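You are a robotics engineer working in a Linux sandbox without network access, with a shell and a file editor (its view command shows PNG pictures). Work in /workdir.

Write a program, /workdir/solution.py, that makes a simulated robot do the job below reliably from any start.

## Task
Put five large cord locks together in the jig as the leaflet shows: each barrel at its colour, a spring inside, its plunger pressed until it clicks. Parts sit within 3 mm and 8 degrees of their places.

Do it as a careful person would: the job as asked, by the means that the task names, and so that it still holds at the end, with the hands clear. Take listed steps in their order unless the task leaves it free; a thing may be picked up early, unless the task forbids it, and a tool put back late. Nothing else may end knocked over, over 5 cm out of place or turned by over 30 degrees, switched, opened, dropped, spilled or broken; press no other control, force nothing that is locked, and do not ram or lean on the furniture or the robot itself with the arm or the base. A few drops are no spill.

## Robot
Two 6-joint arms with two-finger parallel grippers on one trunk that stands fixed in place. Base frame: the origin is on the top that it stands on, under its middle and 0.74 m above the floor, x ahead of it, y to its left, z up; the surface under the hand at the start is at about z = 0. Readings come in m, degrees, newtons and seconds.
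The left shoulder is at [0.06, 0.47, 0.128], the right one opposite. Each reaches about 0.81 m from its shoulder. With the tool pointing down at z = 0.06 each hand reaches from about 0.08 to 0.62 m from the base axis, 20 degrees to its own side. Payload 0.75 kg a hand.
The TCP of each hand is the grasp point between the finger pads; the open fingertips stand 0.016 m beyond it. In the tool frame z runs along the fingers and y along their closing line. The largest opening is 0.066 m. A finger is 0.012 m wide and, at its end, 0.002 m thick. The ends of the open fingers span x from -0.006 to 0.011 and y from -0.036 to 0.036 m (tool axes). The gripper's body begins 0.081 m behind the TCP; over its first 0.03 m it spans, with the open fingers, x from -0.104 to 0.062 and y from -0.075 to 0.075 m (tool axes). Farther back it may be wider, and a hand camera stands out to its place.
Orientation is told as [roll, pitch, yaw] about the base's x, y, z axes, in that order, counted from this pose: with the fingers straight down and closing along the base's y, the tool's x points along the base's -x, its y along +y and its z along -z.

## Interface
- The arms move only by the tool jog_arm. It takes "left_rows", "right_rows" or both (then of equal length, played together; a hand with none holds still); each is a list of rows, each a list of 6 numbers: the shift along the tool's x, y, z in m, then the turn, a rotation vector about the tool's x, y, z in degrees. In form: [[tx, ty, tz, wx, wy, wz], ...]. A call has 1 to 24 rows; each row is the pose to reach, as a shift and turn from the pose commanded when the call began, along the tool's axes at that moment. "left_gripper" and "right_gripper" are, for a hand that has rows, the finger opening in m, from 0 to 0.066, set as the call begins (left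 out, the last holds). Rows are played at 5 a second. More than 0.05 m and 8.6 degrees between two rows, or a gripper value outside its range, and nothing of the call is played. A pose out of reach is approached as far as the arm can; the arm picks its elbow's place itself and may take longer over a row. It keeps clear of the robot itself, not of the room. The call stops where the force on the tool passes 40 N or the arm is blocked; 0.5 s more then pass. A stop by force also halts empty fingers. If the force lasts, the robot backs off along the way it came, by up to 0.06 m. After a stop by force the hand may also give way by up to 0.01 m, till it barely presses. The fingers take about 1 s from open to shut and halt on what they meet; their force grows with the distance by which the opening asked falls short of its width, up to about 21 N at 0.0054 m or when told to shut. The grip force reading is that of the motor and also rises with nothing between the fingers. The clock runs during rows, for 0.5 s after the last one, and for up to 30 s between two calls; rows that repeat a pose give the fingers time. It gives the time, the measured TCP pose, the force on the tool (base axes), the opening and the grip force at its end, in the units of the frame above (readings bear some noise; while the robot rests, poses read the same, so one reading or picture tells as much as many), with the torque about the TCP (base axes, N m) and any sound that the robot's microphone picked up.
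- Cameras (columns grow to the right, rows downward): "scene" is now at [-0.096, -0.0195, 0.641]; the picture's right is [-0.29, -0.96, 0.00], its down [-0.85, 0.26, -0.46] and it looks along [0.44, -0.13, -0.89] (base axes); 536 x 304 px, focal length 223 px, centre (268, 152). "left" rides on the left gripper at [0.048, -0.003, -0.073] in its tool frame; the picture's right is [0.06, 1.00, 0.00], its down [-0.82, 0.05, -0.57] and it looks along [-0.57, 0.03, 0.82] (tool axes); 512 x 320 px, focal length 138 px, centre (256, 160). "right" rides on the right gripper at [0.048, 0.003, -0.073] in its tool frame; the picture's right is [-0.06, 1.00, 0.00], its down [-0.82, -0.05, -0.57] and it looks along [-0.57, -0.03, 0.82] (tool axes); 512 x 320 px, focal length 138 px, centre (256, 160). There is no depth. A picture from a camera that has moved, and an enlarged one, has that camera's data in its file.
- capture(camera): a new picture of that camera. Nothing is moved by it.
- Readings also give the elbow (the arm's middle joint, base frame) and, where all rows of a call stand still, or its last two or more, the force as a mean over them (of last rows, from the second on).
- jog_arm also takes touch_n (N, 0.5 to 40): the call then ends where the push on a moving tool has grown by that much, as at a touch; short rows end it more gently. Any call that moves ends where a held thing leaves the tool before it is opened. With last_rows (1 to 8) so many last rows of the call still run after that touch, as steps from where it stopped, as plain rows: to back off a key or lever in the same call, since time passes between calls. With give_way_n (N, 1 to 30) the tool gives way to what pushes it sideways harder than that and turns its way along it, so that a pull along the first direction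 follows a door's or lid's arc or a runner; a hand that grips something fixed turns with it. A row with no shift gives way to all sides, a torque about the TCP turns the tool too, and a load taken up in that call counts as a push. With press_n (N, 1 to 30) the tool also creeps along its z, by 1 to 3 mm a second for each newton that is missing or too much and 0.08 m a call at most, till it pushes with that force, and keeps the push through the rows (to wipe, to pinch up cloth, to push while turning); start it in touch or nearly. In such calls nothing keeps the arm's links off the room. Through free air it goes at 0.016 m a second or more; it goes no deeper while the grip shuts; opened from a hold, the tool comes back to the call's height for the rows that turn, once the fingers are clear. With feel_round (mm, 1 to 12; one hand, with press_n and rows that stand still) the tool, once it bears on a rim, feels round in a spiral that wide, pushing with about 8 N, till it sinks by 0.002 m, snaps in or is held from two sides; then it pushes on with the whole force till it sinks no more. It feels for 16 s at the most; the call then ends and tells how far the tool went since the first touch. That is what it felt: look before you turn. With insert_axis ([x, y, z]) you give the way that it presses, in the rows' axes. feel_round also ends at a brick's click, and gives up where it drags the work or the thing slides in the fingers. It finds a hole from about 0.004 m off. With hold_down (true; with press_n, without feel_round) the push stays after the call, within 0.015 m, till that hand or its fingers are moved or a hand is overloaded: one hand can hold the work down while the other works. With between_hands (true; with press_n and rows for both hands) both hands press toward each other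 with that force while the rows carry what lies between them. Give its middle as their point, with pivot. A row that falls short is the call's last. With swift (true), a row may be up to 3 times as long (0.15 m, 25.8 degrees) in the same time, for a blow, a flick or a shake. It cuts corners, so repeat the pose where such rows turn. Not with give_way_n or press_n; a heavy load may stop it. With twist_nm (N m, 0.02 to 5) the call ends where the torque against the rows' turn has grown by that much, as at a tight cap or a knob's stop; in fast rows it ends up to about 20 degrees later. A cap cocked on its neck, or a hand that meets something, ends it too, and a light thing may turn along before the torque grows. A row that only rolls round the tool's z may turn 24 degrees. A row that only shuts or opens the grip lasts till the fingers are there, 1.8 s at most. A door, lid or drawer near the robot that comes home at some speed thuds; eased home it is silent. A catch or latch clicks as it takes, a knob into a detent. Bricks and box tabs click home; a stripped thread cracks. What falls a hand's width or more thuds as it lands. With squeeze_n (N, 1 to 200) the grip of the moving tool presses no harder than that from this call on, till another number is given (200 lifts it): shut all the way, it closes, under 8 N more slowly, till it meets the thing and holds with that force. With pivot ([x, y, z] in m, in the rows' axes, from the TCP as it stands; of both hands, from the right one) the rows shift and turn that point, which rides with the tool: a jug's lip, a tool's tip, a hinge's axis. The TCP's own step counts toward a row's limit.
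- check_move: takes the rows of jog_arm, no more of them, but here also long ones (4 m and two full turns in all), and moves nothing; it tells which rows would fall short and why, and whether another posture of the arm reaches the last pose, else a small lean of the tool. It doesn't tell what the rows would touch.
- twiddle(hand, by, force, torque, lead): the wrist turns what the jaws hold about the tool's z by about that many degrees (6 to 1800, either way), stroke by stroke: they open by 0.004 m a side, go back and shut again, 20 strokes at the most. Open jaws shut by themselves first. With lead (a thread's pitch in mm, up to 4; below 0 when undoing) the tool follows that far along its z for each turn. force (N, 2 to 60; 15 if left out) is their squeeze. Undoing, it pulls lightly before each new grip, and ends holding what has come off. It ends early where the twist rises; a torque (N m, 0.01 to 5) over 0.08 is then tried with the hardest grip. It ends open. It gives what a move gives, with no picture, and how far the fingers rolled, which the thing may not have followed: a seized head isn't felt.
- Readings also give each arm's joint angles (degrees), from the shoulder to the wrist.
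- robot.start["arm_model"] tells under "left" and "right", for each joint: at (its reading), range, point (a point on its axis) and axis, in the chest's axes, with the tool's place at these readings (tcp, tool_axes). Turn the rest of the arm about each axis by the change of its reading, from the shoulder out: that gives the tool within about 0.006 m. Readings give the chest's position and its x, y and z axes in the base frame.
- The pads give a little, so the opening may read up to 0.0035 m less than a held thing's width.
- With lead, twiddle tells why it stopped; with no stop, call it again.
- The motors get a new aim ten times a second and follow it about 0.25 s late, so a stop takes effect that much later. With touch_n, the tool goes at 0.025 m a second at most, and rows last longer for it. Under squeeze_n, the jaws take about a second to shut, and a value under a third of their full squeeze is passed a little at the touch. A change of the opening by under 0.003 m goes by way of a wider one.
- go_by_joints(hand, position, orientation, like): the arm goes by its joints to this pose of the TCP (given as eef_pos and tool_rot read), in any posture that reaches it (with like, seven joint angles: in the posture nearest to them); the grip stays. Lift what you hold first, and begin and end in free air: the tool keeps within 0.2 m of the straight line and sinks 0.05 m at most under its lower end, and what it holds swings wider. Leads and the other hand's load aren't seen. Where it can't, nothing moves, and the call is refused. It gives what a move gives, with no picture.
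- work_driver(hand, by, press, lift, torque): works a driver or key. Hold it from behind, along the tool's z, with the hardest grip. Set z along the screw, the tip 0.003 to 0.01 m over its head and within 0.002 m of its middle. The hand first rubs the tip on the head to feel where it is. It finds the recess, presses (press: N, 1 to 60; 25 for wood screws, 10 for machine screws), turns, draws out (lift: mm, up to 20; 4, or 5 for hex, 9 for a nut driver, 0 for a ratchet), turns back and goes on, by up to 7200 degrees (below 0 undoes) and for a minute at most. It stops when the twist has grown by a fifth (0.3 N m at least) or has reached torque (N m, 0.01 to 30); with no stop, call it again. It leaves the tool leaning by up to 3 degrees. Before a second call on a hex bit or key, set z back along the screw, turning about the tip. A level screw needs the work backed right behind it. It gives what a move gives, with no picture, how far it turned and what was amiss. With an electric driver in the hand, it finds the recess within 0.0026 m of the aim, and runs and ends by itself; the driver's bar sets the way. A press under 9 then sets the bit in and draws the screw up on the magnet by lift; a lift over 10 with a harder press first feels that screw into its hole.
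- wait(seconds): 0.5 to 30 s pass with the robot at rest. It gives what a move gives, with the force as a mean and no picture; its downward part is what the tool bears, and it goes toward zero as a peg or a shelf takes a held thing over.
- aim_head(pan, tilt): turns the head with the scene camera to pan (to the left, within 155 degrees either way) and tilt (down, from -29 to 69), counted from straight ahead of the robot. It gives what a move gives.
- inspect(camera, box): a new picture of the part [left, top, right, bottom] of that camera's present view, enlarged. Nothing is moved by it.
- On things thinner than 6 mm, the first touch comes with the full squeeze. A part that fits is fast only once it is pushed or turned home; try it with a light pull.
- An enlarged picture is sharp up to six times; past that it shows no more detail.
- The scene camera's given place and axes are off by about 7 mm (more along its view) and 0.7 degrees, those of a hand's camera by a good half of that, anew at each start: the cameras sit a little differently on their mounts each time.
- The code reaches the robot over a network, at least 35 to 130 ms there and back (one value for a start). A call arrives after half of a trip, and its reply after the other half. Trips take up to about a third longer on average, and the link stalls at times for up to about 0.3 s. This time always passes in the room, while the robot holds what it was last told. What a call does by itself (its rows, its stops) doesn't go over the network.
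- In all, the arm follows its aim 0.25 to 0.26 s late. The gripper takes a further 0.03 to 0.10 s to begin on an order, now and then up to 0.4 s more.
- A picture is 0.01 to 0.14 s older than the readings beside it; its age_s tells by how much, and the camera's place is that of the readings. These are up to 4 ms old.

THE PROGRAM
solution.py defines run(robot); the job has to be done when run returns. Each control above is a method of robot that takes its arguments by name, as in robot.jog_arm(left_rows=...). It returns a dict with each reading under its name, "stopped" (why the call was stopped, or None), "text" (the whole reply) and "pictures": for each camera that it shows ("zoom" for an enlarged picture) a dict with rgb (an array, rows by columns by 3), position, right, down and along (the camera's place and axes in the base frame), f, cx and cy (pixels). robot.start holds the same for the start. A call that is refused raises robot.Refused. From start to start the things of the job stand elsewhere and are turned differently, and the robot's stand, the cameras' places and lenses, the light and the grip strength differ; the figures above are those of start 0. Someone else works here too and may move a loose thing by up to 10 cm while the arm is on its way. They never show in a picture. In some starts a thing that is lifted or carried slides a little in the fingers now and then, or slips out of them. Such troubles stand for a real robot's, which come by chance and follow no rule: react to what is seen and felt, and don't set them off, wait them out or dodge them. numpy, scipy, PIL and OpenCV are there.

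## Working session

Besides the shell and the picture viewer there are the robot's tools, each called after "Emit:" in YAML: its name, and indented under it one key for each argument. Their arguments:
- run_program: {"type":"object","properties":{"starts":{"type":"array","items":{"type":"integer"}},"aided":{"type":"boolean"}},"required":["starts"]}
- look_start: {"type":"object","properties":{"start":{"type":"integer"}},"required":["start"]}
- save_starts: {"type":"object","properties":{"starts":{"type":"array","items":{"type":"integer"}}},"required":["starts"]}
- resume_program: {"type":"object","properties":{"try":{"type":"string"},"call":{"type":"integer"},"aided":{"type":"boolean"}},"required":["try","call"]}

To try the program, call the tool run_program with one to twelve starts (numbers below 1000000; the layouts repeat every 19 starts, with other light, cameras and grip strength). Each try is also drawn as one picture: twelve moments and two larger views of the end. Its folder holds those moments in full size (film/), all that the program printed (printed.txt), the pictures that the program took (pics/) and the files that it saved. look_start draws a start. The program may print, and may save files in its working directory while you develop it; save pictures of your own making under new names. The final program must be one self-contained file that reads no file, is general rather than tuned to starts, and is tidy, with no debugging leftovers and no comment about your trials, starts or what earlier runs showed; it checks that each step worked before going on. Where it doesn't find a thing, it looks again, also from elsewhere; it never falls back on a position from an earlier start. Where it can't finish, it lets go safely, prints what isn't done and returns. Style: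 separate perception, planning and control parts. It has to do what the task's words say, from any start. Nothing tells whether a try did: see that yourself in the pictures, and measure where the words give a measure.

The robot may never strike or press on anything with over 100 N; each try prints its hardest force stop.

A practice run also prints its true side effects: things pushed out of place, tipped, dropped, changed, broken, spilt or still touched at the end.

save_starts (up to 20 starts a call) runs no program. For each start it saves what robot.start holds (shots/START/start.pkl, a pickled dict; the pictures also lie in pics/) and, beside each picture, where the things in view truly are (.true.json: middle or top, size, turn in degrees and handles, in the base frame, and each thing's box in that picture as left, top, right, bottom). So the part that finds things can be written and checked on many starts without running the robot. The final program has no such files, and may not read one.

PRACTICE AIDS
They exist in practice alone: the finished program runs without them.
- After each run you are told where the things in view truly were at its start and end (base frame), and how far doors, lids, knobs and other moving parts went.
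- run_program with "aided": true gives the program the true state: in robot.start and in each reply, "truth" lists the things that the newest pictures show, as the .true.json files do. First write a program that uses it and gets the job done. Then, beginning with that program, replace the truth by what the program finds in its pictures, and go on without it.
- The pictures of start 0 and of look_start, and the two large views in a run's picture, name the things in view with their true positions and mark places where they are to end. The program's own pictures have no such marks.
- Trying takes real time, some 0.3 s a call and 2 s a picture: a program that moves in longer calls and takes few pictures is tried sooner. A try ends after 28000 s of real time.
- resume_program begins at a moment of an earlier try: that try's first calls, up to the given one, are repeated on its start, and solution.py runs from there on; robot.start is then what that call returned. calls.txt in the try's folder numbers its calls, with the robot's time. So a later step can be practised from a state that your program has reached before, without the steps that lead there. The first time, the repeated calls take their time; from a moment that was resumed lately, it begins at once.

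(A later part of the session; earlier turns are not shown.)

```bash
cd /workdir; ls; wc -l src/*.py dev/*.py; cat src/00_head.py src/10_geo.py src/20_edges.py src/25_parts.py
```

```text
dev
pics
runs
shots
solution.py
src
start0
    24 src/00_head.py
    85 src/10_geo.py
   115 src/20_edges.py
   100 src/25_parts.py
   204 src/30_view.py
   158 src/35_calib.py
   155 src/40_find.py
   193 src/45_bench.py
   192 src/50_control.py
   195 src/60_plan.py
   241 src/70_job.py
    23 dev/ba.py
    18 dev/ba_base.py
    20 dev/ba_fing.py
    31 dev/ba_parts.py
    24 dev/ba_plate.py
    15 dev/ba_spring.py
    32 dev/base.py
    58 dev/basek.py
    15 dev/det0.py
    18 dev/det1.py
     4 dev/ed.py
    80 dev/fit0.py
    10 dev/fr.py
    38 dev/kin.py
    31 dev/kinfit.py
    14 dev/lay.py
    68 dev/lib.py
    15 dev/mont.py
     6 dev/mt.py
    12 dev/ov.py
    11 dev/pano.py
    12 dev/pic.py
    29 dev/plate1.py
    24 dev/reach.py
    66 dev/rec.py
    15 dev/rect.py
    35 dev/replay.py
    15 dev/show.py
    20 dev/sum.py
     9 dev/t1.py
    18 dev/t2.py
    19 dev/t3.py
    15 dev/t4.py
    13 dev/t5.py
    11 dev/t6.py
    12 dev/tr.py
    57 dev/x_data.py
    25 dev/x_first.py
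    15 dev/x_full.py
    11 dev/x_survey.py
  2626 total
"""Put five cord locks together in the jig, in the leaflet's order.

The file has four parts: geometry (poses and the shapes of the parts), perception
(finding and measuring things in pictures), control (the soft arms) and planning
(grasps, the steps of the job and their checks). Lengths are in metres.
"""
import copy
import itertools
from typing import NamedTuple

import cv2
import numpy as np
from scipy.spatial import KDTree
from scipy.spatial.transform import Rotation

MM = 0.001
DEG = np.pi / 180
COLOURS = ("red", "yellow", "green", "blue", "white")


class Trouble(Exception):
    """A step did not work."""


# ----------------------------------------------------------------------------------
# Geometry: poses
# ----------------------------------------------------------------------------------

def pose(position=(0, 0, 0), rotation=None):
    T = np.eye(4)
    T[:3, 3] = position
    if rotation is not None:
        T[:3, :3] = rotation
    return T


def turn(vector):
    return cv2.Rodrigues(np.asarray(vector, float))[0]


def turn_vector(R):
    sine = np.array([R[2, 1] - R[1, 2], R[0, 2] - R[2, 0], R[1, 0] - R[0, 1]]) / 2
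    cosine, size = (np.trace(R) - 1) / 2, np.sqrt(sine @ sine)
    if cosine < -0.9:
        return Rotation.from_matrix(R).as_rotvec()
    return sine * np.arctan2(size, cosine) / max(size, 1e-12)


def flat(x, y, z=0.0, yaw=0.0):
    """The pose of something upright."""
    return pose((x, y, z), turn((0, 0, yaw)))


def inverse(T):
    return pose(-T[:3, :3].T @ T[:3, 3], T[:3, :3].T)


def carry(T, points):
    return np.asarray(points) @ T[:3, :3].T + T[:3, 3]


def nudge(step):
    """The pose made of a shift and a rotation vector."""
    return pose(step[:3], turn(step[3:]))


def difference(A, B):
    """Shift and rotation vector that lead from A to B, in A's axes."""
    D = inverse(A) @ B
    return np.concatenate([D[:3, 3], turn_vector(D[:3, :3])])


def yaw_of(T):
    return np.arctan2(T[1, 0], T[0, 0])


def tilt_of(T):
    return np.arccos(np.clip(T[2, 2], -1, 1))


def wrap(angle, period=2 * np.pi):
    return (angle + period / 2) % period - period / 2


def norm(v):
    return np.linalg.norm(v, axis=-1)


def unit(v):
    return v / np.maximum(norm(v)[..., None], 1e-12)


def between(A, B, share):
    return A @ nudge(share * difference(A, B))


def raised(T, height):
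    return pose((0, 0, height)) @ T


def levelled(T, z=0.0):
    return flat(T[0, 3], T[1, 3], z, yaw_of(T))


def spread(shift, angle):
    """Six uncertainties, from millimetres and degrees."""
    return np.concatenate([np.broadcast_to(shift, 3) * MM, np.broadcast_to(angle, 3) * DEG])


# ----------------------------------------------------------------------------------
# Geometry: shapes, as points along their edges (drawn in millimetres)
# ----------------------------------------------------------------------------------

def oval(a, b, z, power=2.0, x=0.0, y=0.0, corners=32):
    t = (np.arange(corners) + 0.5) * 2 * np.pi / corners
    c, s = np.cos(t), np.sin(t)
    r = (abs(c) ** power + abs(s) ** power) ** (-1 / power)
    return np.c_[x + a * r * c, y + b * r * s, np.full(corners, z)]


def oblong(a, b, z, x=0.0, y=0.0):
    return np.array([(x + a, y - b, z), (x + a, y + b, z), (x - a, y + b, z), (x - a, y - b, z)])


def through(a, b, z, power=2.0, x=0.0, y=0.0, clear=True):
    """A test whether sight lines pass through a level oval, or else past it."""
    def test(points, eye):
        share = (z - points[:, 2:]) / (eye[2] - points[:, 2:])
        crossing = (points + share * (eye - points))[:, :2]
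        inside = (abs((crossing - (x, y)) / (a, b)) ** power).sum(1) < 1
        return (inside == clear) | (share[:, 0] <= 0) | (share[:, 0] >= 1)
    return test


class Edges:
    """Points along straight pieces, each with the normals of the two faces that meet there."""

    def __init__(self, starts, ends, faces, sharp, spacing, test=None):
        counts = np.maximum(np.round(norm(ends - starts) / spacing), 1).astype(int)
        piece = np.repeat(np.arange(len(starts)), counts)
        share = np.concatenate([(np.arange(n) + 0.5) / n for n in counts])[:, None]
        self.points = starts[piece] + share * (ends - starts)[piece]
        self.tangents = unit(ends - starts)[piece]
        self.faces, self.sharp, self.test = faces[piece], sharp[piece], test

    def seen(self, eye):
        facing = (self.faces * (eye - self.points)[:, None]).sum(2) > 0
        shown = (facing[:, 0] != facing[:, 1]) | (facing[:, 0] & self.sharp)
        return shown & self.test(self.points, eye) if self.test else shown


def skin(loops, spacing, test=None, soft=(), hidden=()):
    """The edges of a surface over level loops: upward for a body, downward for a hole.

    Soft loops show only as an outline, hidden ones not at all.
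    """
    loops = np.array(loops, float)
    ahead = np.roll(loops, -1, 1)
    along, middle = ahead - loops, (ahead + loops) / 2
    bands = unit(np.cross(along[:-1] + along[1:], middle[1:] - middle[:-1]))
    rise = np.sign(np.diff(loops[:, 0, 2]))
    caps = [np.broadcast_to((0, 0, s), bands[:1].shape) for s in (-rise[0], rise[-1])]
    capped = np.concatenate([caps[0], bands, caps[1]])
    pieces = []
    for i in set(range(len(loops))) - set(hidden):
        sharp = np.full(len(loops[i]), i not in soft)
        pieces.append((loops[i], ahead[i], np.stack([capped[i], capped[i + 1]], 1), sharp))
    for i, band in enumerate(bands):
        faces = np.stack([np.roll(band, 1, 0), band], 1)
        if abs(loops[i + 1, 0, 2] - loops[i, 0, 2]) > spacing:
            pieces.append((loops[i], loops[i + 1], faces, faces.prod(1).sum(1) < 0.5))
    return Edges(*map(np.concatenate, zip(*pieces)), spacing, test)


def marks(corners, spacing, normal=(0, 0, 1), test=None):
    """A line drawn on a face."""
    corners = np.array(corners, float)
    n = len(corners) - 1
    faces = np.broadcast_to(np.array(normal, float), (n, 2, 3))
    return Edges(corners[:-1], corners[1:], faces, np.ones(n, bool), spacing, test)


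class Shape:
    """The edges of a thing, and the corners of the convex lumps with which it hides others."""

    def __init__(self, name, groups, lumps, power=2.0):
        self.name, self.groups = name, groups
        self.points = np.concatenate([g.points for g in groups]) * MM
        self.tangents = np.concatenate([g.tangents for g in groups])
        self.lumps = [np.concatenate(lump) * MM for lump in lumps]
        self.corners = np.concatenate(self.lumps)
        self.size = np.ptp(self.corners, axis=0)
        self.baffles = []
        for low, high in ((lump.min(0), lump.max(0)) for lump in self.lumps):
            half, middle = (high - low)[:2] / 2 - 0.2 * MM, (high + low)[:2] / 2
            self.baffles += [through(*half, z, power, *middle, clear=False)
                             for z in np.linspace(low[2], high[2], 4)[1:]]

    def seen(self, eye):
        return np.concatenate([g.seen(eye / MM) for g in self.groups])


class Assembly:
    """Shapes that stand together, each at its offset, and hide one another."""

    def __init__(self, members, only=None):
        self.name, self.members = "jig", members
        self.points = np.concatenate([shape.points + offset for shape, offset in members])
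        self.tangents = np.concatenate([shape.tangents for shape, _ in members])
        self.lumps = [lump + offset for shape, offset in members for lump in shape.lumps]
        self.corners = np.concatenate(self.lumps)
        self.owners = np.repeat(range(len(members)), [len(shape.points) for shape, _ in members])
        self.wanted = True if only is None else self.owners == only

    def seen(self, eye):
        seen = np.concatenate([shape.seen(eye - offset) for shape, offset in self.members])
        seen &= self.wanted
        for index, (shape, offset) in enumerate(self.members):
            for passes in shape.baffles:
                others = seen & (self.owners != index)
                seen[others] = passes(self.points[others] - offset, eye - offset)
        return seen


# The barrels, plungers and pockets share one rounded-oblong section.
POWER = 2.5
BASE_TOP, PIN_TOP, PLATE_TOP = 18.0, 38.0, 14.0
BARREL_TOP, PLUNGER_TOP, PLUNGER_NECK, SPRING_TOP = 31.7, 30.6, 20.9, 15.0
SPRING_SEAT, PLUNGER_SEAT = 2.5, 17.7
RIM = BASE_TOP + BARREL_TOP
POCKETS, ROW = 36.0 * np.arange(-2, 3), 2.5
PINS = ((-101.1, 4.0), (103.1, 6.0))


def section(a, b, steps, x=0.0, y=0.0, power=POWER, corners=32):
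    """Loops of one section, each widened by so much and at such a height."""
    return [oval(a + more, b + more, z, power, x, y, corners) for more, z in steps]


def cross_holes(a, b, z, test=None):
    t = np.linspace(0, 2 * np.pi, 13)
    x = 4 * np.cos(t)
    y = b * (1 - abs(x / a) ** POWER) ** (1 / POWER)
    return [marks(np.c_[x, side * y, z + 4 * np.sin(t)], 5, (0, side, 0), test) for side in (-1, 1)]


def base_shape():
    block = [oblong(124.9 + d, 37.0 + d, z) for d, z in ((-0.7, 0), (0, 0.7), (0, 17.3), (-0.7, 18))]
    steps = ((0, BASE_TOP), (0, PIN_TOP - 1.6), (-1.5, PIN_TOP))
    pins = [section(r, r, steps, x, power=2, corners=16) for x, r in PINS]
    groups = [skin(block, 4, soft=range(4))] + [skin(pin, 2.5) for pin in pins]
    return Shape("base", groups, [block] + pins, power=30)


def plate_shape():
    top = PLATE_TOP
    block = [oblong(116.9, 23.4, z) for z in (0, top)]
    groups = [skin(block, 4)]
    for x in POCKETS:
        tab = [(x - 10, -23, top), (x - 10, -13.6, top), (x + 10, -13.6, top), (x + 10, -23, top)]
        pocket = section(13.25, 10.25, ((1, top), (0, top - 1), (0, 0)), x, ROW, corners=24)
        mouth = through(13.35, 10.35, top - 1, POWER, x, ROW)
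        groups += [marks(tab, 2.5), skin(pocket, 20, mouth, soft=(1, 2))]
    return Shape("nest plate", groups, [block], power=30)


def barrel_shape():
    top = BARREL_TOP
    steps = ((-0.8, 0), (0, 0.8), (0, top), (-1.3, top + 0.01), (-2.05, top - 1.05), (-2.05, top - 2))
    loops = section(13, 10, steps)
    groups = [skin(loops, 2.5, soft=(0, 1), hidden=(5,))] + cross_holes(13, 10, 23)
    return Shape("barrel", groups, [loops[:3]], POWER)


def plunger_shape():
    head = section(13, 10, ((0, PLUNGER_NECK), (0, PLUNGER_TOP - 2.1), (-0.95, PLUNGER_TOP)))
    stem = section(10.55, 7.58, ((-1, 0), (0, 1), (0, PLUNGER_NECK)))
    past = through(13, 10, PLUNGER_NECK, POWER, clear=False)
    groups = [skin(head, 2.5, soft=(1,)), skin(stem, 2.5, past, soft=(0, 1), hidden=(2,))]
    return Shape("plunger", groups + cross_holes(10.55, 7.58, 11.9, past), [head, stem], POWER)


def spring_shape():
    def tube(radius, low, high):
        return section(radius, radius, ((0, low), (0, high)), power=2, corners=24)
    coil = skin(tube(5.83, 1.5, SPRING_TOP - 1.5), 1.2, soft=(0, 1))
    bore = skin(tube(4.63, SPRING_TOP - 0.7, 0.7), 30, through(4.7, 4.7, SPRING_TOP - 0.71), soft=(0, 1))
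    return Shape("spring", [coil, bore], [tube(5.88, 0, SPRING_TOP)])


# In the tool's frame: the middle between the pads, and points on the gripper's body.
PAD = np.array([3.0, 0, 12.0]) * MM
BODY = np.array([(x, side * y, z) for x, y in ((-30, 75), (30, 75), (75, 25), (-104, 30))
                 for side in (-1, 1) for z in (-75, -110)]) * MM


def trunk_gap(tool):
    return norm(carry(tool, BODY)[:, :2]).min()


def swung(angle):
    """A turn by so many degrees about the line between the finger pads, in the tool's frame."""
    return pose(PAD, turn((0, angle * DEG, 0))) @ pose(-PAD)


def fingers_shape(opening):
    """The two fingers in the tool's frame, as their camera sees them."""
    tip = [(7.9, 0, 16), (-1.8, 0, 16), (-12.6, 3, -14)]
    back = [(7.9, 2.4, 16), (12.5, 11.7, -6)]
    wedge = tip + back + [(-1.8, 2.4, 16), (18, 23, -32), (-24, 6, -45), (-24, 40, -45)]
    knuckle = [(x, y, z) for x, z in ((20, -28), (24, -50), (-20, -45)) for y in (12, 120)]
    groups, lumps = [], []
    for side in (-1, 1):
        def put(points):
            return (np.array(points, float) + (0, opening / MM / 2, 0)) * (1, side, 1)
        groups += [marks(put(line), 1.5, (0, 0, -1)) for line in (tip, back)]
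        lumps += [[put(wedge)], [put(knuckle)]]
    return Shape("fingers", groups, lumps)


BASE, PLATE = base_shape(), plate_shape()
BARREL, PLUNGER, SPRING = barrel_shape(), plunger_shape(), spring_shape()
```

```bash
cd /workdir; cat src/50_control.py src/60_plan.py
```

```text
# ----------------------------------------------------------------------------------
# Control: an arm with soft joints
# ----------------------------------------------------------------------------------

DOWN = pose(rotation=np.diag([-1.0, 1.0, -1.0]))
WIDEST = 0.066


class Link:
    """The robot's controls, with a count of the clicks that its microphone has picked up."""

    def __init__(self, robot):
        self.robot, self.start, self.clicks = robot, robot.start, 0

    def __getattr__(self, control):
        def call(**arguments):
            try:
                reply = getattr(self.robot, control)(**arguments)
            except self.robot.Refused as refusal:
                raise Trouble(f"{control} was refused: {refusal}") from None
            sounds = str(reply.get("heard"))
            self.clicks += sounds.count("snap") + sounds.count("click") - sounds.count("pop")
            return reply
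        return call


class Arm:
    """Moves a hand to true poses, allowing for the arm's flaws, its sag and its friction."""

    RETREAT = np.array([0.8, -2.4, -1.5, 1.2, 1.4, 1.2]) * DEG

    def __init__(self, robot, side):
        self.robot, self.side = robot, side
        self.chain = Chain(robot.start, side)
        self.rig = Rig(self.chain)
        self.note(robot.start)
        self.command, self.lead, self.adrift = self.read, np.zeros(6), True
        self.lens = robot.start["pictures"][side]
        self.mount = inverse(self.read) @ camera_pose(self.lens)
        self.load = self.held = self.origin = None

    def note(self, reply):
        angles = Rotation.from_euler("xyz", reply[self.side + "_tool_rot"], degrees=True)
        self.read = pose(reply[self.side + "_eef_pos"], angles.as_matrix()) @ DOWN
        self.joints = np.array(reply[self.side + "_joint angles"])[self.chain.used] * DEG
        self.width = reply[self.side + "_grip_width"]
        self.force = np.array(reply[self.side + "_wrist_force"])
        self.reply = reply

    @property
    def tool(self):
        return self.rig.correction(self.joints) @ self.read

    def joints_for(self, target):
        """The joint readings at which the tool truly has this pose."""
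        joints = self.chain.solve(target)
        if joints is None:
            raise Trouble(f"the {self.side} arm can't reach that far")
        return joints - self.rig.offsets(joints)

    def aimed(self):
        """The joint angles of the present command."""
        joints = self.chain.solve(self.command, self.joints)
        return self.joints if joints is None else joints

    def play(self, way, opening=None, **options):
        """Command these joint angles in turn."""
        path = [self.command]
        for T in map(self.chain.forward, way):
            begin = path[-1]
            step = difference(begin, T)
            count = int(max(norm(step[:3]) / 0.045, norm(step[3:]) / (8 * DEG))) + 1
            path += [between(begin, T, (i + 1) / count) for i in range(count)]
        if opening is not None:
            options[self.side + "_gripper"] = opening
        for first in range(1, len(path), 24):
            piece = path[first:first + 24]
            rows = [difference(self.command, T) / (1, 1, 1, DEG, DEG, DEG) for T in piece]
            options[self.side + "_rows"] = np.round(rows, 6).tolist()
            self.note(self.robot.jog_arm(**options))
            self.command = piece[-1]
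            if self.reply["stopped"] or "out of reach" in self.reply["text"]:
                self.command, self.adrift = self.read, True
                raise Trouble(self.reply["stopped"] or f"the {self.side} arm fell short")

    def line(self, begin, goal, step=0.04):
        """Joint angles along a straight line, with the wrist turning the way that it can."""
        a, b = (self.chain.forward(joints)[:3, 3] for joints in (begin, goal))
        count = int(max(norm(b - a) / step, abs(goal - begin).max() / (7.5 * DEG))) + 1
        way = []
        for share in np.arange(1, count) / count:
            joints = begin + share * (goal - begin)
            T = pose(a + share * (b - a), self.chain.forward(joints)[:3, :3])
            straight = self.chain.solve(T, joints)
            way.append(joints if straight is None or abs(straight - joints).max() > 1 else straight)
        return way + [goal]

    def route(self, goal):
        """A line from the present command, bent out where the hand would come near the trunk."""
        begin = self.aimed()
        way = self.line(begin, goal)
        nearest = min(way, key=lambda joints: trunk_gap(self.chain.forward(joints)))
        T = self.chain.forward(nearest)
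        if nearest is not goal and trunk_gap(T) < 0.045:
            via = self.chain.solve(pose((0.08, 0, 0)) @ T, nearest)
            if via is not None:
                return self.line(begin, via) + self.line(via, goal)
        return way

    def move(self, target):
        way = self.route(self.joints_for(target) + self.lead)
        self.play(way + way[-1:])

    def land(self, target, run=0.0, **options):
        """Come down so far onto a pose, each joint turning its usual way, so that friction repeats."""
        high, goal = (self.joints_for(T) + self.lead for T in (raised(target, run), target))
        J, back = self.chain.jacobian(goal)[1], self.RETREAT.copy()
        back[3] *= -np.sign(J[:3, 0] @ J[:3, 3])
        way = self.route(high + back) + [high + back / 2, high]
        self.play(way + self.line(high, goal, 8 * MM) + [goal], **options)

    def learn(self, target, gain):
        tool = self.tool
        gap = np.r_[target[:3, 3] - tool[:3, 3], turn_vector(target[:3, :3] @ tool[:3, :3].T)]
        J = self.chain.jacobian(self.joints + self.rig.offsets(self.joints))[1]
        self.lead = np.clip(self.lead + gain * np.linalg.solve(J, gap), -6 * DEG, 6 * DEG)

    def miss(self, target, points):
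        """How far sideways these points of the tool are from their places at this pose."""
        gaps = carry(self.tool, points) - carry(target, points)
        return max(norm(gaps[:, :2]).max(), abs(gaps[:, 2]).max() / 3)

    def settle(self, target, points, within, run=0.0, tries=8):
        """Land until these points of the tool are that near their places; false if they never are."""
        for attempt in range(tries):
            self.land(target, run)
            miss = self.miss(target, points)
            if miss < within:
                return True
            self.learn(target, 1.0 if miss > 2.5 * MM and attempt < 2 else 0.6)
        return False

    def steady(self):
        """Keep the lead that the command now has for the slow moves that follow."""
        self.lead = self.aimed() - self.joints

    def glide(self, target, step=4 * MM):
        """Go slowly on to a near pose."""
        goal = self.joints_for(target) + self.lead
        self.play(self.line(self.aimed(), goal, step) + [goal])

    def excess(self, target):
        return self.tool[2, 3] - target[2, 3]

    def sink(self, target):
        """Go down onto a near pose by halves, since a joint that sticks can make the tool overshoot."""
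        for _ in range(4):
            excess = self.excess(target)
            if excess < 0.7 * MM:
                break
            left = excess / 2 if excess > 6 * MM else 0
            self.steady()
            self.glide(raised(target, left))
            if self.excess(target) > left + 0.7 * (excess - left) > 2 * MM:
                break

    def wiggle(self, radius):
        """Circle about the present command, so that a part on a chamfer can slip in."""
        middle = self.aimed()
        circle = [pose((radius * np.cos(t), radius * np.sin(t), 0)) for t in np.arange(14) * np.pi / 6]
        self.play([self.chain.solve(T @ self.command, middle) for T in circle] + [middle] * 2)

    def lift(self, target):
        """Go straight up to a pose, with the lead that lifting takes."""
        self.lead = self.RETREAT * (0, 0.7, 0.7, 0, 0.7, 0)
        self.glide(target, 12 * MM)
        self.lead = np.zeros(6)
        if self.adrift:
            self.anchor()

    def grip(self, opening, **options):
        self.play([self.aimed()] * 6, opening, **options)

    def anchor(self):
        """Make the robot's command and the one kept here the same again."""
        angles = Rotation.from_matrix((self.command @ DOWN)[:3, :3]).as_euler("xyz", degrees=True)
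        self.note(self.robot.go_by_joints(
            hand=self.side, position=self.command[:3, 3].tolist(), orientation=angles.tolist(),
            like=list(self.reply[self.side + "_joint angles"])))
        self.adrift = False


# ----------------------------------------------------------------------------------
# Planning: which hand takes a part, and how
# ----------------------------------------------------------------------------------

class Handling(NamedTuple):
    """In millimetres: how deep the fingers take a part, and heights of its foot in the jig."""
    depth: float
    clear: float
    mouth: float
    release: float
    within: float


HANDLING = {
    PLATE: Handling(depth=11, clear=PIN_TOP, mouth=PIN_TOP, release=BASE_TOP, within=1.4),
    BARREL: Handling(depth=12, clear=RIM, mouth=BASE_TOP + PLATE_TOP, release=BASE_TOP, within=0.9),
    SPRING: Handling(depth=8, clear=RIM, mouth=RIM, release=RIM - 6, within=1.0),
    PLUNGER: Handling(depth=11, clear=RIM + 18, mouth=RIM, release=RIM - 14, within=0.9),
}
TIPS = np.array([(x, y, 16) for x in (-2, 8) for y in (-12, 12)]) * MM
CRUISE = 0.09
# Sections of a finger: z, its thickness, and its two edges in x.
FINGER = ((16, 2.4, -2, 8), (10, 5, -4, 9), (4, 7.5, -6, 10), (-6, 12, -10, 12.5), (-18, 17, -14, 15),
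          (-32, 23, -20, 18), (-45, 40, -24, 22))


class Plan(NamedTuple):
    cost: float
    arm: Arm
    start: np.ndarray
    grip: np.ndarray
    spot: np.ndarray = None


def opening_for(shape):
    return shape.size[1] + 13 * MM


def finger_points(opening):
    points = [(x, y, z) for z, thick, back, front in FINGER
              for x in (back, (back + front) / 2, front) for y in (0, thick)]
    points = np.array(points) * MM + (0, opening / 2, 0)
    return np.concatenate([points, points * (1, -1, 1)])


def grips_for(shape):
    """Poses of the tool in a part's frame: across its narrow way, leaning about the closing line."""
    height = shape.size[2] - HANDLING[shape].depth * MM + TIPS[0, 2] - PAD[2]
    return [flat(0, 0, height, yaw) @ DOWN @ pose(rotation=turn((0, lean * DEG, 0))) @ pose(-PAD)
            for yaw in (0, np.pi) for lean in (0, -10, 10, -20, 20, -30, 30)]


def stances(thing):
    """The poses that look the same as the one that a part has."""
    return turned(thing.pose, range(0, 360, {PLATE: 360, SPRING: 30}.get(thing.shape, 180)))


def aloft(tool, held=None, shape=None):
    """The pose above this one at which the hand and its load clear everything."""
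    points = TIPS if held is None else np.concatenate([TIPS, carry(held, shape.corners)])
    return raised(tool, max(CRUISE - carry(tool, points)[:, 2].min(), 0))


def footprint(shape):
    """Points that cover the table under a shape."""
    a, b = (np.linspace(-half, half, int(half / 0.006) + 2) for half in shape.lumps[0].max(0)[:2])
    return np.array([(x, y, 0) for x in a for y in b])


def gap_to(points, things):
    """How near the points come to the boxes round these things' lumps."""
    gap = np.inf
    for thing in things:
        if norm(points - thing.pose[:3, 3]).min() < norm(thing.shape.corners).max() + 0.06:
            local = carry(inverse(thing.pose), points)
            for lump in thing.shape.lumps:
                beyond = np.maximum(lump.min(0) - local, local - lump.max(0))
                gap = min(gap, norm(np.maximum(beyond, 0)).min())
    return gap


def shortfall(value, enough, unit_step):
    return (max(enough - value, 0) / unit_step) ** 2


class Planner:
    """Weighs the ways to bring a part to its place."""

    RELAY = 4.0

    def __init__(self, arms, bench):
        self.arms, self.bench = arms, bench

    def posture_cost(self, arm, tool):
        if norm(tool[:2, 3] - arm.chain.shoulder[:2]) > 0.72:
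            return np.inf
        joints = arm.chain.solve(tool)
        if joints is None:
            return np.inf
        room = np.minimum(joints - arm.chain.limits[:, 0], arm.chain.limits[:, 1] - joints) / DEG
        if room.min() < 12:
            return np.inf
        body = carry(tool, BODY)
        rows = np.interp(body[:, 1], Survey.GRID[:, 0, 1], self.bench.backdrop)
        leaflet = (rows + body[:, 2] * np.tan(20 * DEG) - body[:, 0]).min()
        return (shortfall(room[2], 50, 20) + shortfall(joints[4] / DEG, 30, 10)
                + shortfall(leaflet, 0.02, 0.008) + shortfall(trunk_gap(tool), 0.075, 0.015))

    def cost(self, arm, thing, place, grip, crowded=True):
        """How awkward it is to hold a part at a place with this grip."""
        tool = place @ grip
        cost = self.posture_cost(arm, aloft(tool, inverse(grip), thing.shape)) / 2
        if cost == np.inf:
            return cost
        others = [other for other in self.bench.standing() if other is not thing and crowded]
        gap = gap_to(carry(tool, finger_points(opening_for(thing.shape))), others)
        lean = tilt_of(tool @ DOWN) / (30 * DEG)
        return cost + self.posture_cost(arm, tool) / 2 + shortfall(gap, 0.006, 0.002) + lean ** 2

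    def seat_of(self, thing):
        height = HANDLING[thing.shape].release * MM
        return levelled(self.bench.jig.pose) @ pose((*thing.seat[:2], height))

    def free_spots(self, thing):
        """Clear places on the table that both hands reach well: the best poses, with their costs."""
        taken = [carry(other.pose, footprint(other.shape))[:, :2]
                 for other in self.bench.standing() if other is not thing]
        obstacles = KDTree(np.concatenate(taken + [self.bench.clutter]))
        spots, points = [], footprint(thing.shape)
        for x, y in itertools.product(np.arange(0.12, 0.4, 0.02), np.arange(-0.2, 0.21, 0.02)):
            reach = max(norm(arm.chain.shoulder[:2] - (x, y)) for arm in self.arms)
            cost = shortfall(0.48, reach, 0.04) + shortfall(np.hypot(x, y), 0.17, 0.03)
            for spot in turned(flat(x, y), range(0, 360, 30)):
                gap = obstacles.query(carry(spot, points)[:, :2])[0].min()
                spots.append((cost + shortfall(gap, 0.035, 0.012) + shortfall(gap, 0.015, 0.002), spot))
        return sorted(spots, key=cost_of)[:36]

    def plan(self, thing):
        """The easiest way: straight into the jig, or first to a spot for another grip."""
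        ways = [(arm, grip) for arm in self.arms for grip in grips_for(thing.shape)]
        takes = [min((Plan(self.cost(arm, thing, start, grip), arm, start, grip)
                      for start in stances(thing)), key=cost_of) for arm, grip in ways]
        puts = [Plan(self.cost(arm, thing, self.seat_of(thing), grip, False), arm, None, grip)
                for arm, grip in ways]
        plans = [take._replace(cost=take.cost + put.cost) for take, put in zip(takes, puts)]
        if min(map(cost_of, plans)) > self.RELAY:
            plans += self.relays(thing, sorted(takes, key=cost_of)[:3], sorted(puts, key=cost_of)[:3])
        best = min(plans, key=cost_of)
        if best.cost == np.inf:
            raise Trouble(f"no hand can bring the {thing} to its place")
        return best

    def relays(self, thing, takes, puts):
        plans = []
        for cost, spot in self.free_spots(thing):
            onward = min(put.cost + self.cost(put.arm, thing, spot, put.grip) for put in puts)
            for take in takes:
                total = cost + onward + take.cost + self.cost(take.arm, thing, spot, take.grip)
                plans.append(take._replace(cost=total + self.RELAY, spot=spot))
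        return plans

    def resting_place(self, arm):
        """Where a hand can best stand the part that it holds."""
        spots = self.free_spots(arm.load) + [(1.0, arm.origin)]
        return min(((cost + self.cost(arm, arm.load, spot, inverse(arm.held)), spot)
                    for cost, spot in spots), key=cost_of)[1]

    def viewpoint(self, arm, point, yaw, lean, roll):
        """A pose from which a hand's camera sees a point, slanting as much as the reach asks."""
        outward = point[:2] - arm.chain.shoulder[:2]
        heading = turn((0, 0, np.arctan2(outward[1], outward[0])))
        for slant in np.arange(0, 61, 10) * DEG:
            R = heading @ turn((0, -slant, 0)) @ turn((0, 0, yaw * DEG)) @ DOWN[:3, :3]
            R = R @ turn((0, lean * DEG, 0)) @ turn((roll * DEG, 0, 0))
            tool = pose(point - R @ (0.02, 0, 0.1 / max(-R[2, 2], 0.45)), R)
            if self.posture_cost(arm, tool) < 1:
                return tool
        return None

    def overhead(self, arm, point):
        """A pose, turned little from the present one, whose camera looks straight down on a point."""
        poses = []
        for yaw, lean in itertools.product((0, -45, 45, -90, 90, 180), range(-30, 31, 10)):
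            tool = flat(0, 0, 0, yaw_of(arm.tool @ DOWN) + yaw * DEG) @ DOWN @ swung(lean)
            camera = tool @ arm.mount
            if -camera[2, 2] > np.cos(37 * DEG):
                tool = aloft(pose(np.r_[point[:2] - camera[:2, 3], 0]) @ tool)
                poses.append((self.posture_cost(arm, tool) + abs(yaw) / 90 + abs(lean) / 60, tool))
        return min(poses, key=cost_of)[1]


def cost_of(plan):
    return plan[0]
```

```bash
cd /workdir; cat src/70_job.py dev/rec.py dev/x_full.py
```

```text
# ----------------------------------------------------------------------------------
# Planning: the steps of the job and their checks
# ----------------------------------------------------------------------------------

HARDEST_PUSH = 25.0
VIEWS = ((0, 0, 0), (-50, -15, 0), (50, 0, 15), (-100, -20, -10), (100, 12, 0), (0, -25, -15))


class Job:
    def __init__(self, robot):
        self.robot = Link(robot)
        self.arms = [Arm(self.robot, side) for side in ("left", "right")]
        self.bench = Bench(self.robot, self.arms)
        self.planner = Planner(self.arms, self.bench)
        self.out = list(self.arms)

    # Getting about

    def above(self, arm, tool):
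        return aloft(tool, arm.held, arm.load.shape) if arm.load else aloft(tool)

    def rise(self, arm):
        arm.lift(self.above(arm, arm.tool))

    def travel(self, arm, target, **options):
        """Bring a hand over a pose, with the other hand out of the way."""
        for other in self.out:
            if other is not arm:
                self.park(other)
        self.out = [arm]
        arm.lead[:] = 0
        arm.land(self.above(arm, target), **options)

    def park(self, arm):
        x, y = arm.chain.shoulder[:2]
        arm.lead[:] = 0
        arm.move(flat(x + 0.15, y, 0.25) @ DOWN)
        arm.anchor()

    def survey(self, pan=0, tilt=60):
        for arm in self.out:
            self.park(arm)
        self.out = []
        self.bench.survey(pan, tilt)

    def calibrate(self, arm):
        """Look at the base and the plate from several sides."""
        bench, seen = self.bench, 0
        for index, angles in enumerate(VIEWS):
            thing = bench.plate if seen > 1 and index != 4 else bench.jig
            tool = self.planner.viewpoint(arm, thing.pose[:3, 3] + (0, 0, 0.015), *angles)
            if tool is None:
                continue
            self.travel(arm, tool)
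            if seen == 0:
                bench.see_fingers(arm)
            bench.see_block(arm, thing, *((0.04, 5), (0.025, 3), (0.014, 2))[min(seen, 2)])
            bench.refresh()
            seen += 1

    # Handling a part

    def see(self, arm, thing, reach):
        if thing.shape is PLATE:
            self.bench.see_block(arm, thing, reach, 1)
        else:
            self.bench.see_part(arm, thing, reach)

    def pick(self, arm, thing, grip):
        depth, width = HANDLING[thing.shape].depth * MM, thing.shape.size[1]
        self.travel(arm, thing.pose @ grip, opening=opening_for(thing.shape))
        self.see(arm, thing, 18 * MM)
        for _ in range(3):
            target = raised(thing.pose @ grip, depth + 6 * MM)
            arm.settle(target, TIPS, 1.0 * MM, tries=5)
            self.see(arm, thing, 4 * MM)
            if arm.miss(raised(thing.pose @ grip, depth + 6 * MM), TIPS) < 1.5 * MM:
                break
        else:
            raise Trouble(f"the hand doesn't come to rest over the {thing}")
        arm.sink(thing.pose @ grip)
        arm.held = inverse(arm.tool) @ thing.pose
        arm.grip(0.0)
        if not width - 4.5 * MM < arm.width < width + 2 * MM:
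            raise Trouble(f"the fingers missed the {thing}")
        arm.load, arm.origin, thing.pose = thing, levelled(thing.pose), None
        thing.renew()
        self.rise(arm)
        self.bench.see_load(arm)

    def let_go(self, arm):
        """Open the fingers and lift the hand; gives where the part was left."""
        thing, place = arm.load, arm.tool @ arm.held
        opening = opening_for(thing.shape)
        for _ in range(3):
            arm.grip(opening)
            if arm.width > opening - 4 * MM:
                break
            arm.glide(raised(arm.tool, 6 * MM))
        arm.load = None
        self.rise(arm)
        return place

    def set_down(self, arm, spot):
        thing = arm.load
        self.travel(arm, spot @ inverse(arm.held))
        self.bench.see_load(arm)
        arm.settle(raised(spot, 8 * MM) @ inverse(arm.held), TIPS, 2 * MM, tries=3)
        arm.sink(raised(spot, -2 * MM) @ inverse(arm.held))
        thing.pose = levelled(self.let_go(arm))

    # Putting a part into the jig

    def over_seat(self, arm, height, aside=0.0):
        """The tool's pose that has the held part's foot over its place, so many millimetres high."""
        x, y, _ = arm.load.seat
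        return self.bench.jig.pose @ pose((x, y + aside, height * MM)) @ inverse(arm.held)

    def approach(self, arm):
        """Carry a part over its place, and find the jig from there."""
        thing, bench = arm.load, self.bench
        mouth = HANDLING[thing.shape].mouth
        if thing.shape is PLATE:
            sides = [self.above(arm, self.over_seat(arm, mouth, aside)) for aside in (-0.05, 0.05)]
            self.travel(arm, min(sides, key=lambda T: self.planner.posture_cost(arm, T)))
            bench.see_load(arm)
            bench.confirm_jig(arm)
        self.travel(arm, self.over_seat(arm, mouth))
        bench.see_load(arm)
        if thing.shape is not PLATE:
            bench.jig.renew()
            bench.see_block(arm, bench.jig, 12 * MM, 0.7, bench.surroundings(thing))

    def align(self, arm):
        """Bring the part's foot to rest just over the mouth of its place."""
        thing, bench = arm.load, self.bench
        way, foot = HANDLING[thing.shape], oblong(*thing.shape.size[:2] * 0.45, 0)
        for _ in range(4):
            arm.settle(self.over_seat(arm, way.mouth + 4), carry(arm.held, foot),
                       0.8 * way.within * MM, (way.clear - way.mouth) * MM)
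            bench.see_load(arm)
            if thing.shape is not PLATE:
                bench.see_block(arm, bench.jig, 4 * MM, 0.7, bench.surroundings(thing))
            if arm.miss(self.over_seat(arm, way.mouth + 4), carry(arm.held, foot)) < way.within * MM:
                break

    def lower(self, arm, height):
        """Lower the part till its foot is at this height, wiggling it if it sticks; false if it stays."""
        target = self.over_seat(arm, height)
        arm.sink(target)
        for radius in (3 * MM, 5 * MM):
            if arm.excess(target) > 2.5 * MM:
                arm.wiggle(radius)
        return arm.excess(target) < 2.5 * MM

    def enter(self, arm):
        """Bring the part down to where it is let go or pressed; if it lands on an edge, aim again."""
        shape = arm.load.shape
        way = HANDLING[shape]
        for _ in range(5):
            self.align(arm)
            if shape is SPRING:
                tips = carry(inverse(arm.held), TIPS * (1, 0, 1))[:, 2].min() / MM
                if self.lower(arm, max(way.release, RIM + 3 - tips)):
                    return
            elif self.lower(arm, way.mouth - 6) and (shape is PLUNGER or self.lower(arm, way.release)):
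                return
            self.rise(arm)
            self.bench.see_load(arm)
        raise Trouble(f"the {arm.load} doesn't enter its place")

    def press(self, arm, clicks):
        """Push a plunger down in small steps until one more click is heard; false if none is."""
        arm.steady()
        for beyond in range(2, 24, 3):
            clicked = self.robot.clicks > clicks
            arm.glide(self.over_seat(arm, HANDLING[PLUNGER].release - beyond))
            if clicked or arm.force[2] > HARDEST_PUSH:
                break
        return self.robot.clicks > clicks

    def insert(self, arm):
        thing, bench, clicks = arm.load, self.bench, self.robot.clicks
        self.approach(arm)
        self.enter(arm)
        clicked = True
        if thing.shape is PLUNGER:
            clicked = self.press(arm, clicks)
        elif thing.shape is not SPRING:
            arm.steady()
            arm.glide(self.over_seat(arm, HANDLING[thing.shape].release - 3))
        self.let_go(arm)
        if thing.shape is SPRING:
            self.travel(arm, self.planner.overhead(arm, carry(bench.jig.pose, thing.seat)))
        seated = bench.see_seated(arm, thing)
        note("SEATED", thing, seated, clicked)
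        bench.record_fitted(thing)

    def view_pins(self, arm, grip):
        """Measure the base from where the hand will hold the plate, which then hides it."""
        tool = aloft(self.planner.seat_of(self.bench.plate) @ grip)
        poses = [tool @ pose((shift, 0, 0)) for shift in (0.045, 0.02, 0)]
        self.travel(arm, next(T for T in poses if T is poses[-1] or self.planner.posture_cost(arm, T) < 3),
                    opening=WIDEST)
        self.bench.jig.renew()
        self.bench.see_block(arm, self.bench.jig, 12 * MM, 0.7)

    def fit_part(self, thing):
        for _ in range(3):
            if thing.pose is None:
                raise Trouble(f"the {thing} isn't in sight")
            self.bench.refresh()
            plan = self.planner.plan(thing)
            thing.pose = plan.start
            if thing.shape is PLATE and plan.spot is None:
                self.view_pins(plan.arm, plan.grip)
            self.pick(plan.arm, thing, plan.grip)
            if plan.spot is None:
                return self.insert(plan.arm)
            self.set_down(plan.arm, plan.spot)

    def unload(self, arm):
        """Lift a hand clear, and stand what it still holds on a free spot."""
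        if arm.load:
            arm.note(self.robot.wait(seconds=1))
            if arm.width < arm.load.shape.size[1] / 2:
                arm.load = None
        self.rise(arm)
        if arm.load:
            self.set_down(arm, self.planner.resting_place(arm))

    def accomplish(self, thing):
        for attempt in range(5):
            try:
                return self.fit_part(thing)
            except Trouble as trouble:
                print(f"Again: {trouble}.")
            for arm in self.out:
                self.unload(arm)
            self.survey()
        raise Trouble(f"the {thing} won't go in")
# ---- development recorder
import pickle, time, traceback
np.set_printoptions(precision=1, suppress=True, linewidth=200)
class Recorder:
    def __init__(s, robot):
        s.robot, s.start, s.Refused, s.calls = robot, robot.start, robot.Refused, []
    def __getattr__(s, name):
        def call(**k):
            try: r = getattr(s.robot, name)(**k)
            except s.robot.Refused as e:
                s.calls.append((name, k, ('refused', str(e)))); raise
            q = dict(r); q['pictures'] = {c: {**p, 'rgb': cv2.imencode('.png', np.ascontiguousarray(p['rgb']))[1]} for c, p in r.get('pictures', {}).items()}
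            s.calls.append((name, dict(k), q)); return r
        return call
    def save(s):
        pickle.dump((s.start, s.calls), open('log.pkl', 'wb'))
FITS = []
def _overlay(v, shape, T):
    im = ((v.rgb[:, :, ::-1] / 255.) ** 0.8 * 255).astype(np.uint8).copy()
    _, px, _ = v.outline(shape, T)
    for u, k in zip(px, v.shows(px)):
        if abs(u).max() < 1e4: cv2.circle(im, tuple(np.round(u * 8).astype(int)), 4, (0, 255, 0) if k else (0, 0, 255), -1, cv2.LINE_AA, 3)
    return im
_search = search
def search(view, shape, starts, reach, slack, *a, **k):
    f = _search(view, shape, starts, reach, slack, *a, **k)
    if view.joints is not None:
        d = difference(starts[0], f.pose) / spread(1, 1)
        FITS.append(dict(call=len(REC.calls), name=shape.name, q=f.quality, d=d, pose=f.pose, jpg=cv2.imencode('.jpg', _overlay(view, shape, f.pose))[1],
                         place=view.place.copy(), covered=cv2.imencode('.png', view.covered)[1], starts=starts, reach=reach, slack=slack))
    return f
def _save(s):
    pickle.dump((s.start, s.calls, FITS, NOTES), open('log.pkl', 'wb'))
Recorder.save = _save
NOTES = []
def note(*a): NOTES.append((len(REC.calls), ' '.join(str(x) for x in a)))
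_land = Arm.land
def land(self, target, run=0.0, **o):
    _land(self, target, run, **o); d = difference(target, self.tool)
    note('land', self.side[0], (self.tool[:3, 3] - target[:3, 3]) / MM, d[3:] / DEG, 'q', np.round(self.joints / DEG))
Arm.land = land
_glide = Arm.glide
def glide(self, target, *a, **o):
    r = _glide(self, target, *a, **o); d = difference(target, self.tool)
    note('glide', self.side[0], (self.tool[:3, 3] - target[:3, 3]) / MM, d[3:] / DEG, 'F', self.force, 'w', round(self.width / MM, 1)); return r
Arm.glide = glide
_plan = Planner.plan
def plan(self, thing):
    p = _plan(self, thing)
    note('PLAN', thing, p.arm.side, 'cost', round(p.cost, 1), 'lean', round(tilt_of(p.grip @ DOWN) / DEG), 'at', p.start[:2, 3] / MM, '' if p.spot is None else ('spot', p.spot[:2, 3] / MM)); return p
Planner.plan = plan
def record(robot):
    global REC
    REC = Recorder(robot); return REC
_print = print
def print(*a):
    note('PRINT', *a); _print(' '.join(map(str, a))[:110])
_see_load = Bench.see_load
def see_load(self, arm):
    _see_load(self, arm); h = arm.held
    note('held', carry(h, (0, 0, arm.load.shape.size[2] / 2)) / MM, np.arctan2(h[:2, 2], -h[2, 2]) / DEG)
Bench.see_load = see_load
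_wiggle = Arm.wiggle
def wiggle(self, r):
    z = self.tool[:3, 3]; _wiggle(self, r); note('WIGGLE', r, (self.tool[:3, 3] - z) / MM, 'F', self.force)
Arm.wiggle = wiggle


def run(robot):
    robot = record(robot)
    try:
        job = Job(robot); job.survey()
        for arm in job.arms:
            job.calibrate(arm); note(arm.rig.flaws / np.r_[spread(1, 1), [DEG] * 10])
        note('missing', [str(t) for t in job.bench.parts if t.pose is None])
        for t in job.bench.parts:
            job.accomplish(t)
        job.survey()
    except Exception:
        note(traceback.format_exc()); print(traceback.format_exc()[-150:])
    robot.save()
```

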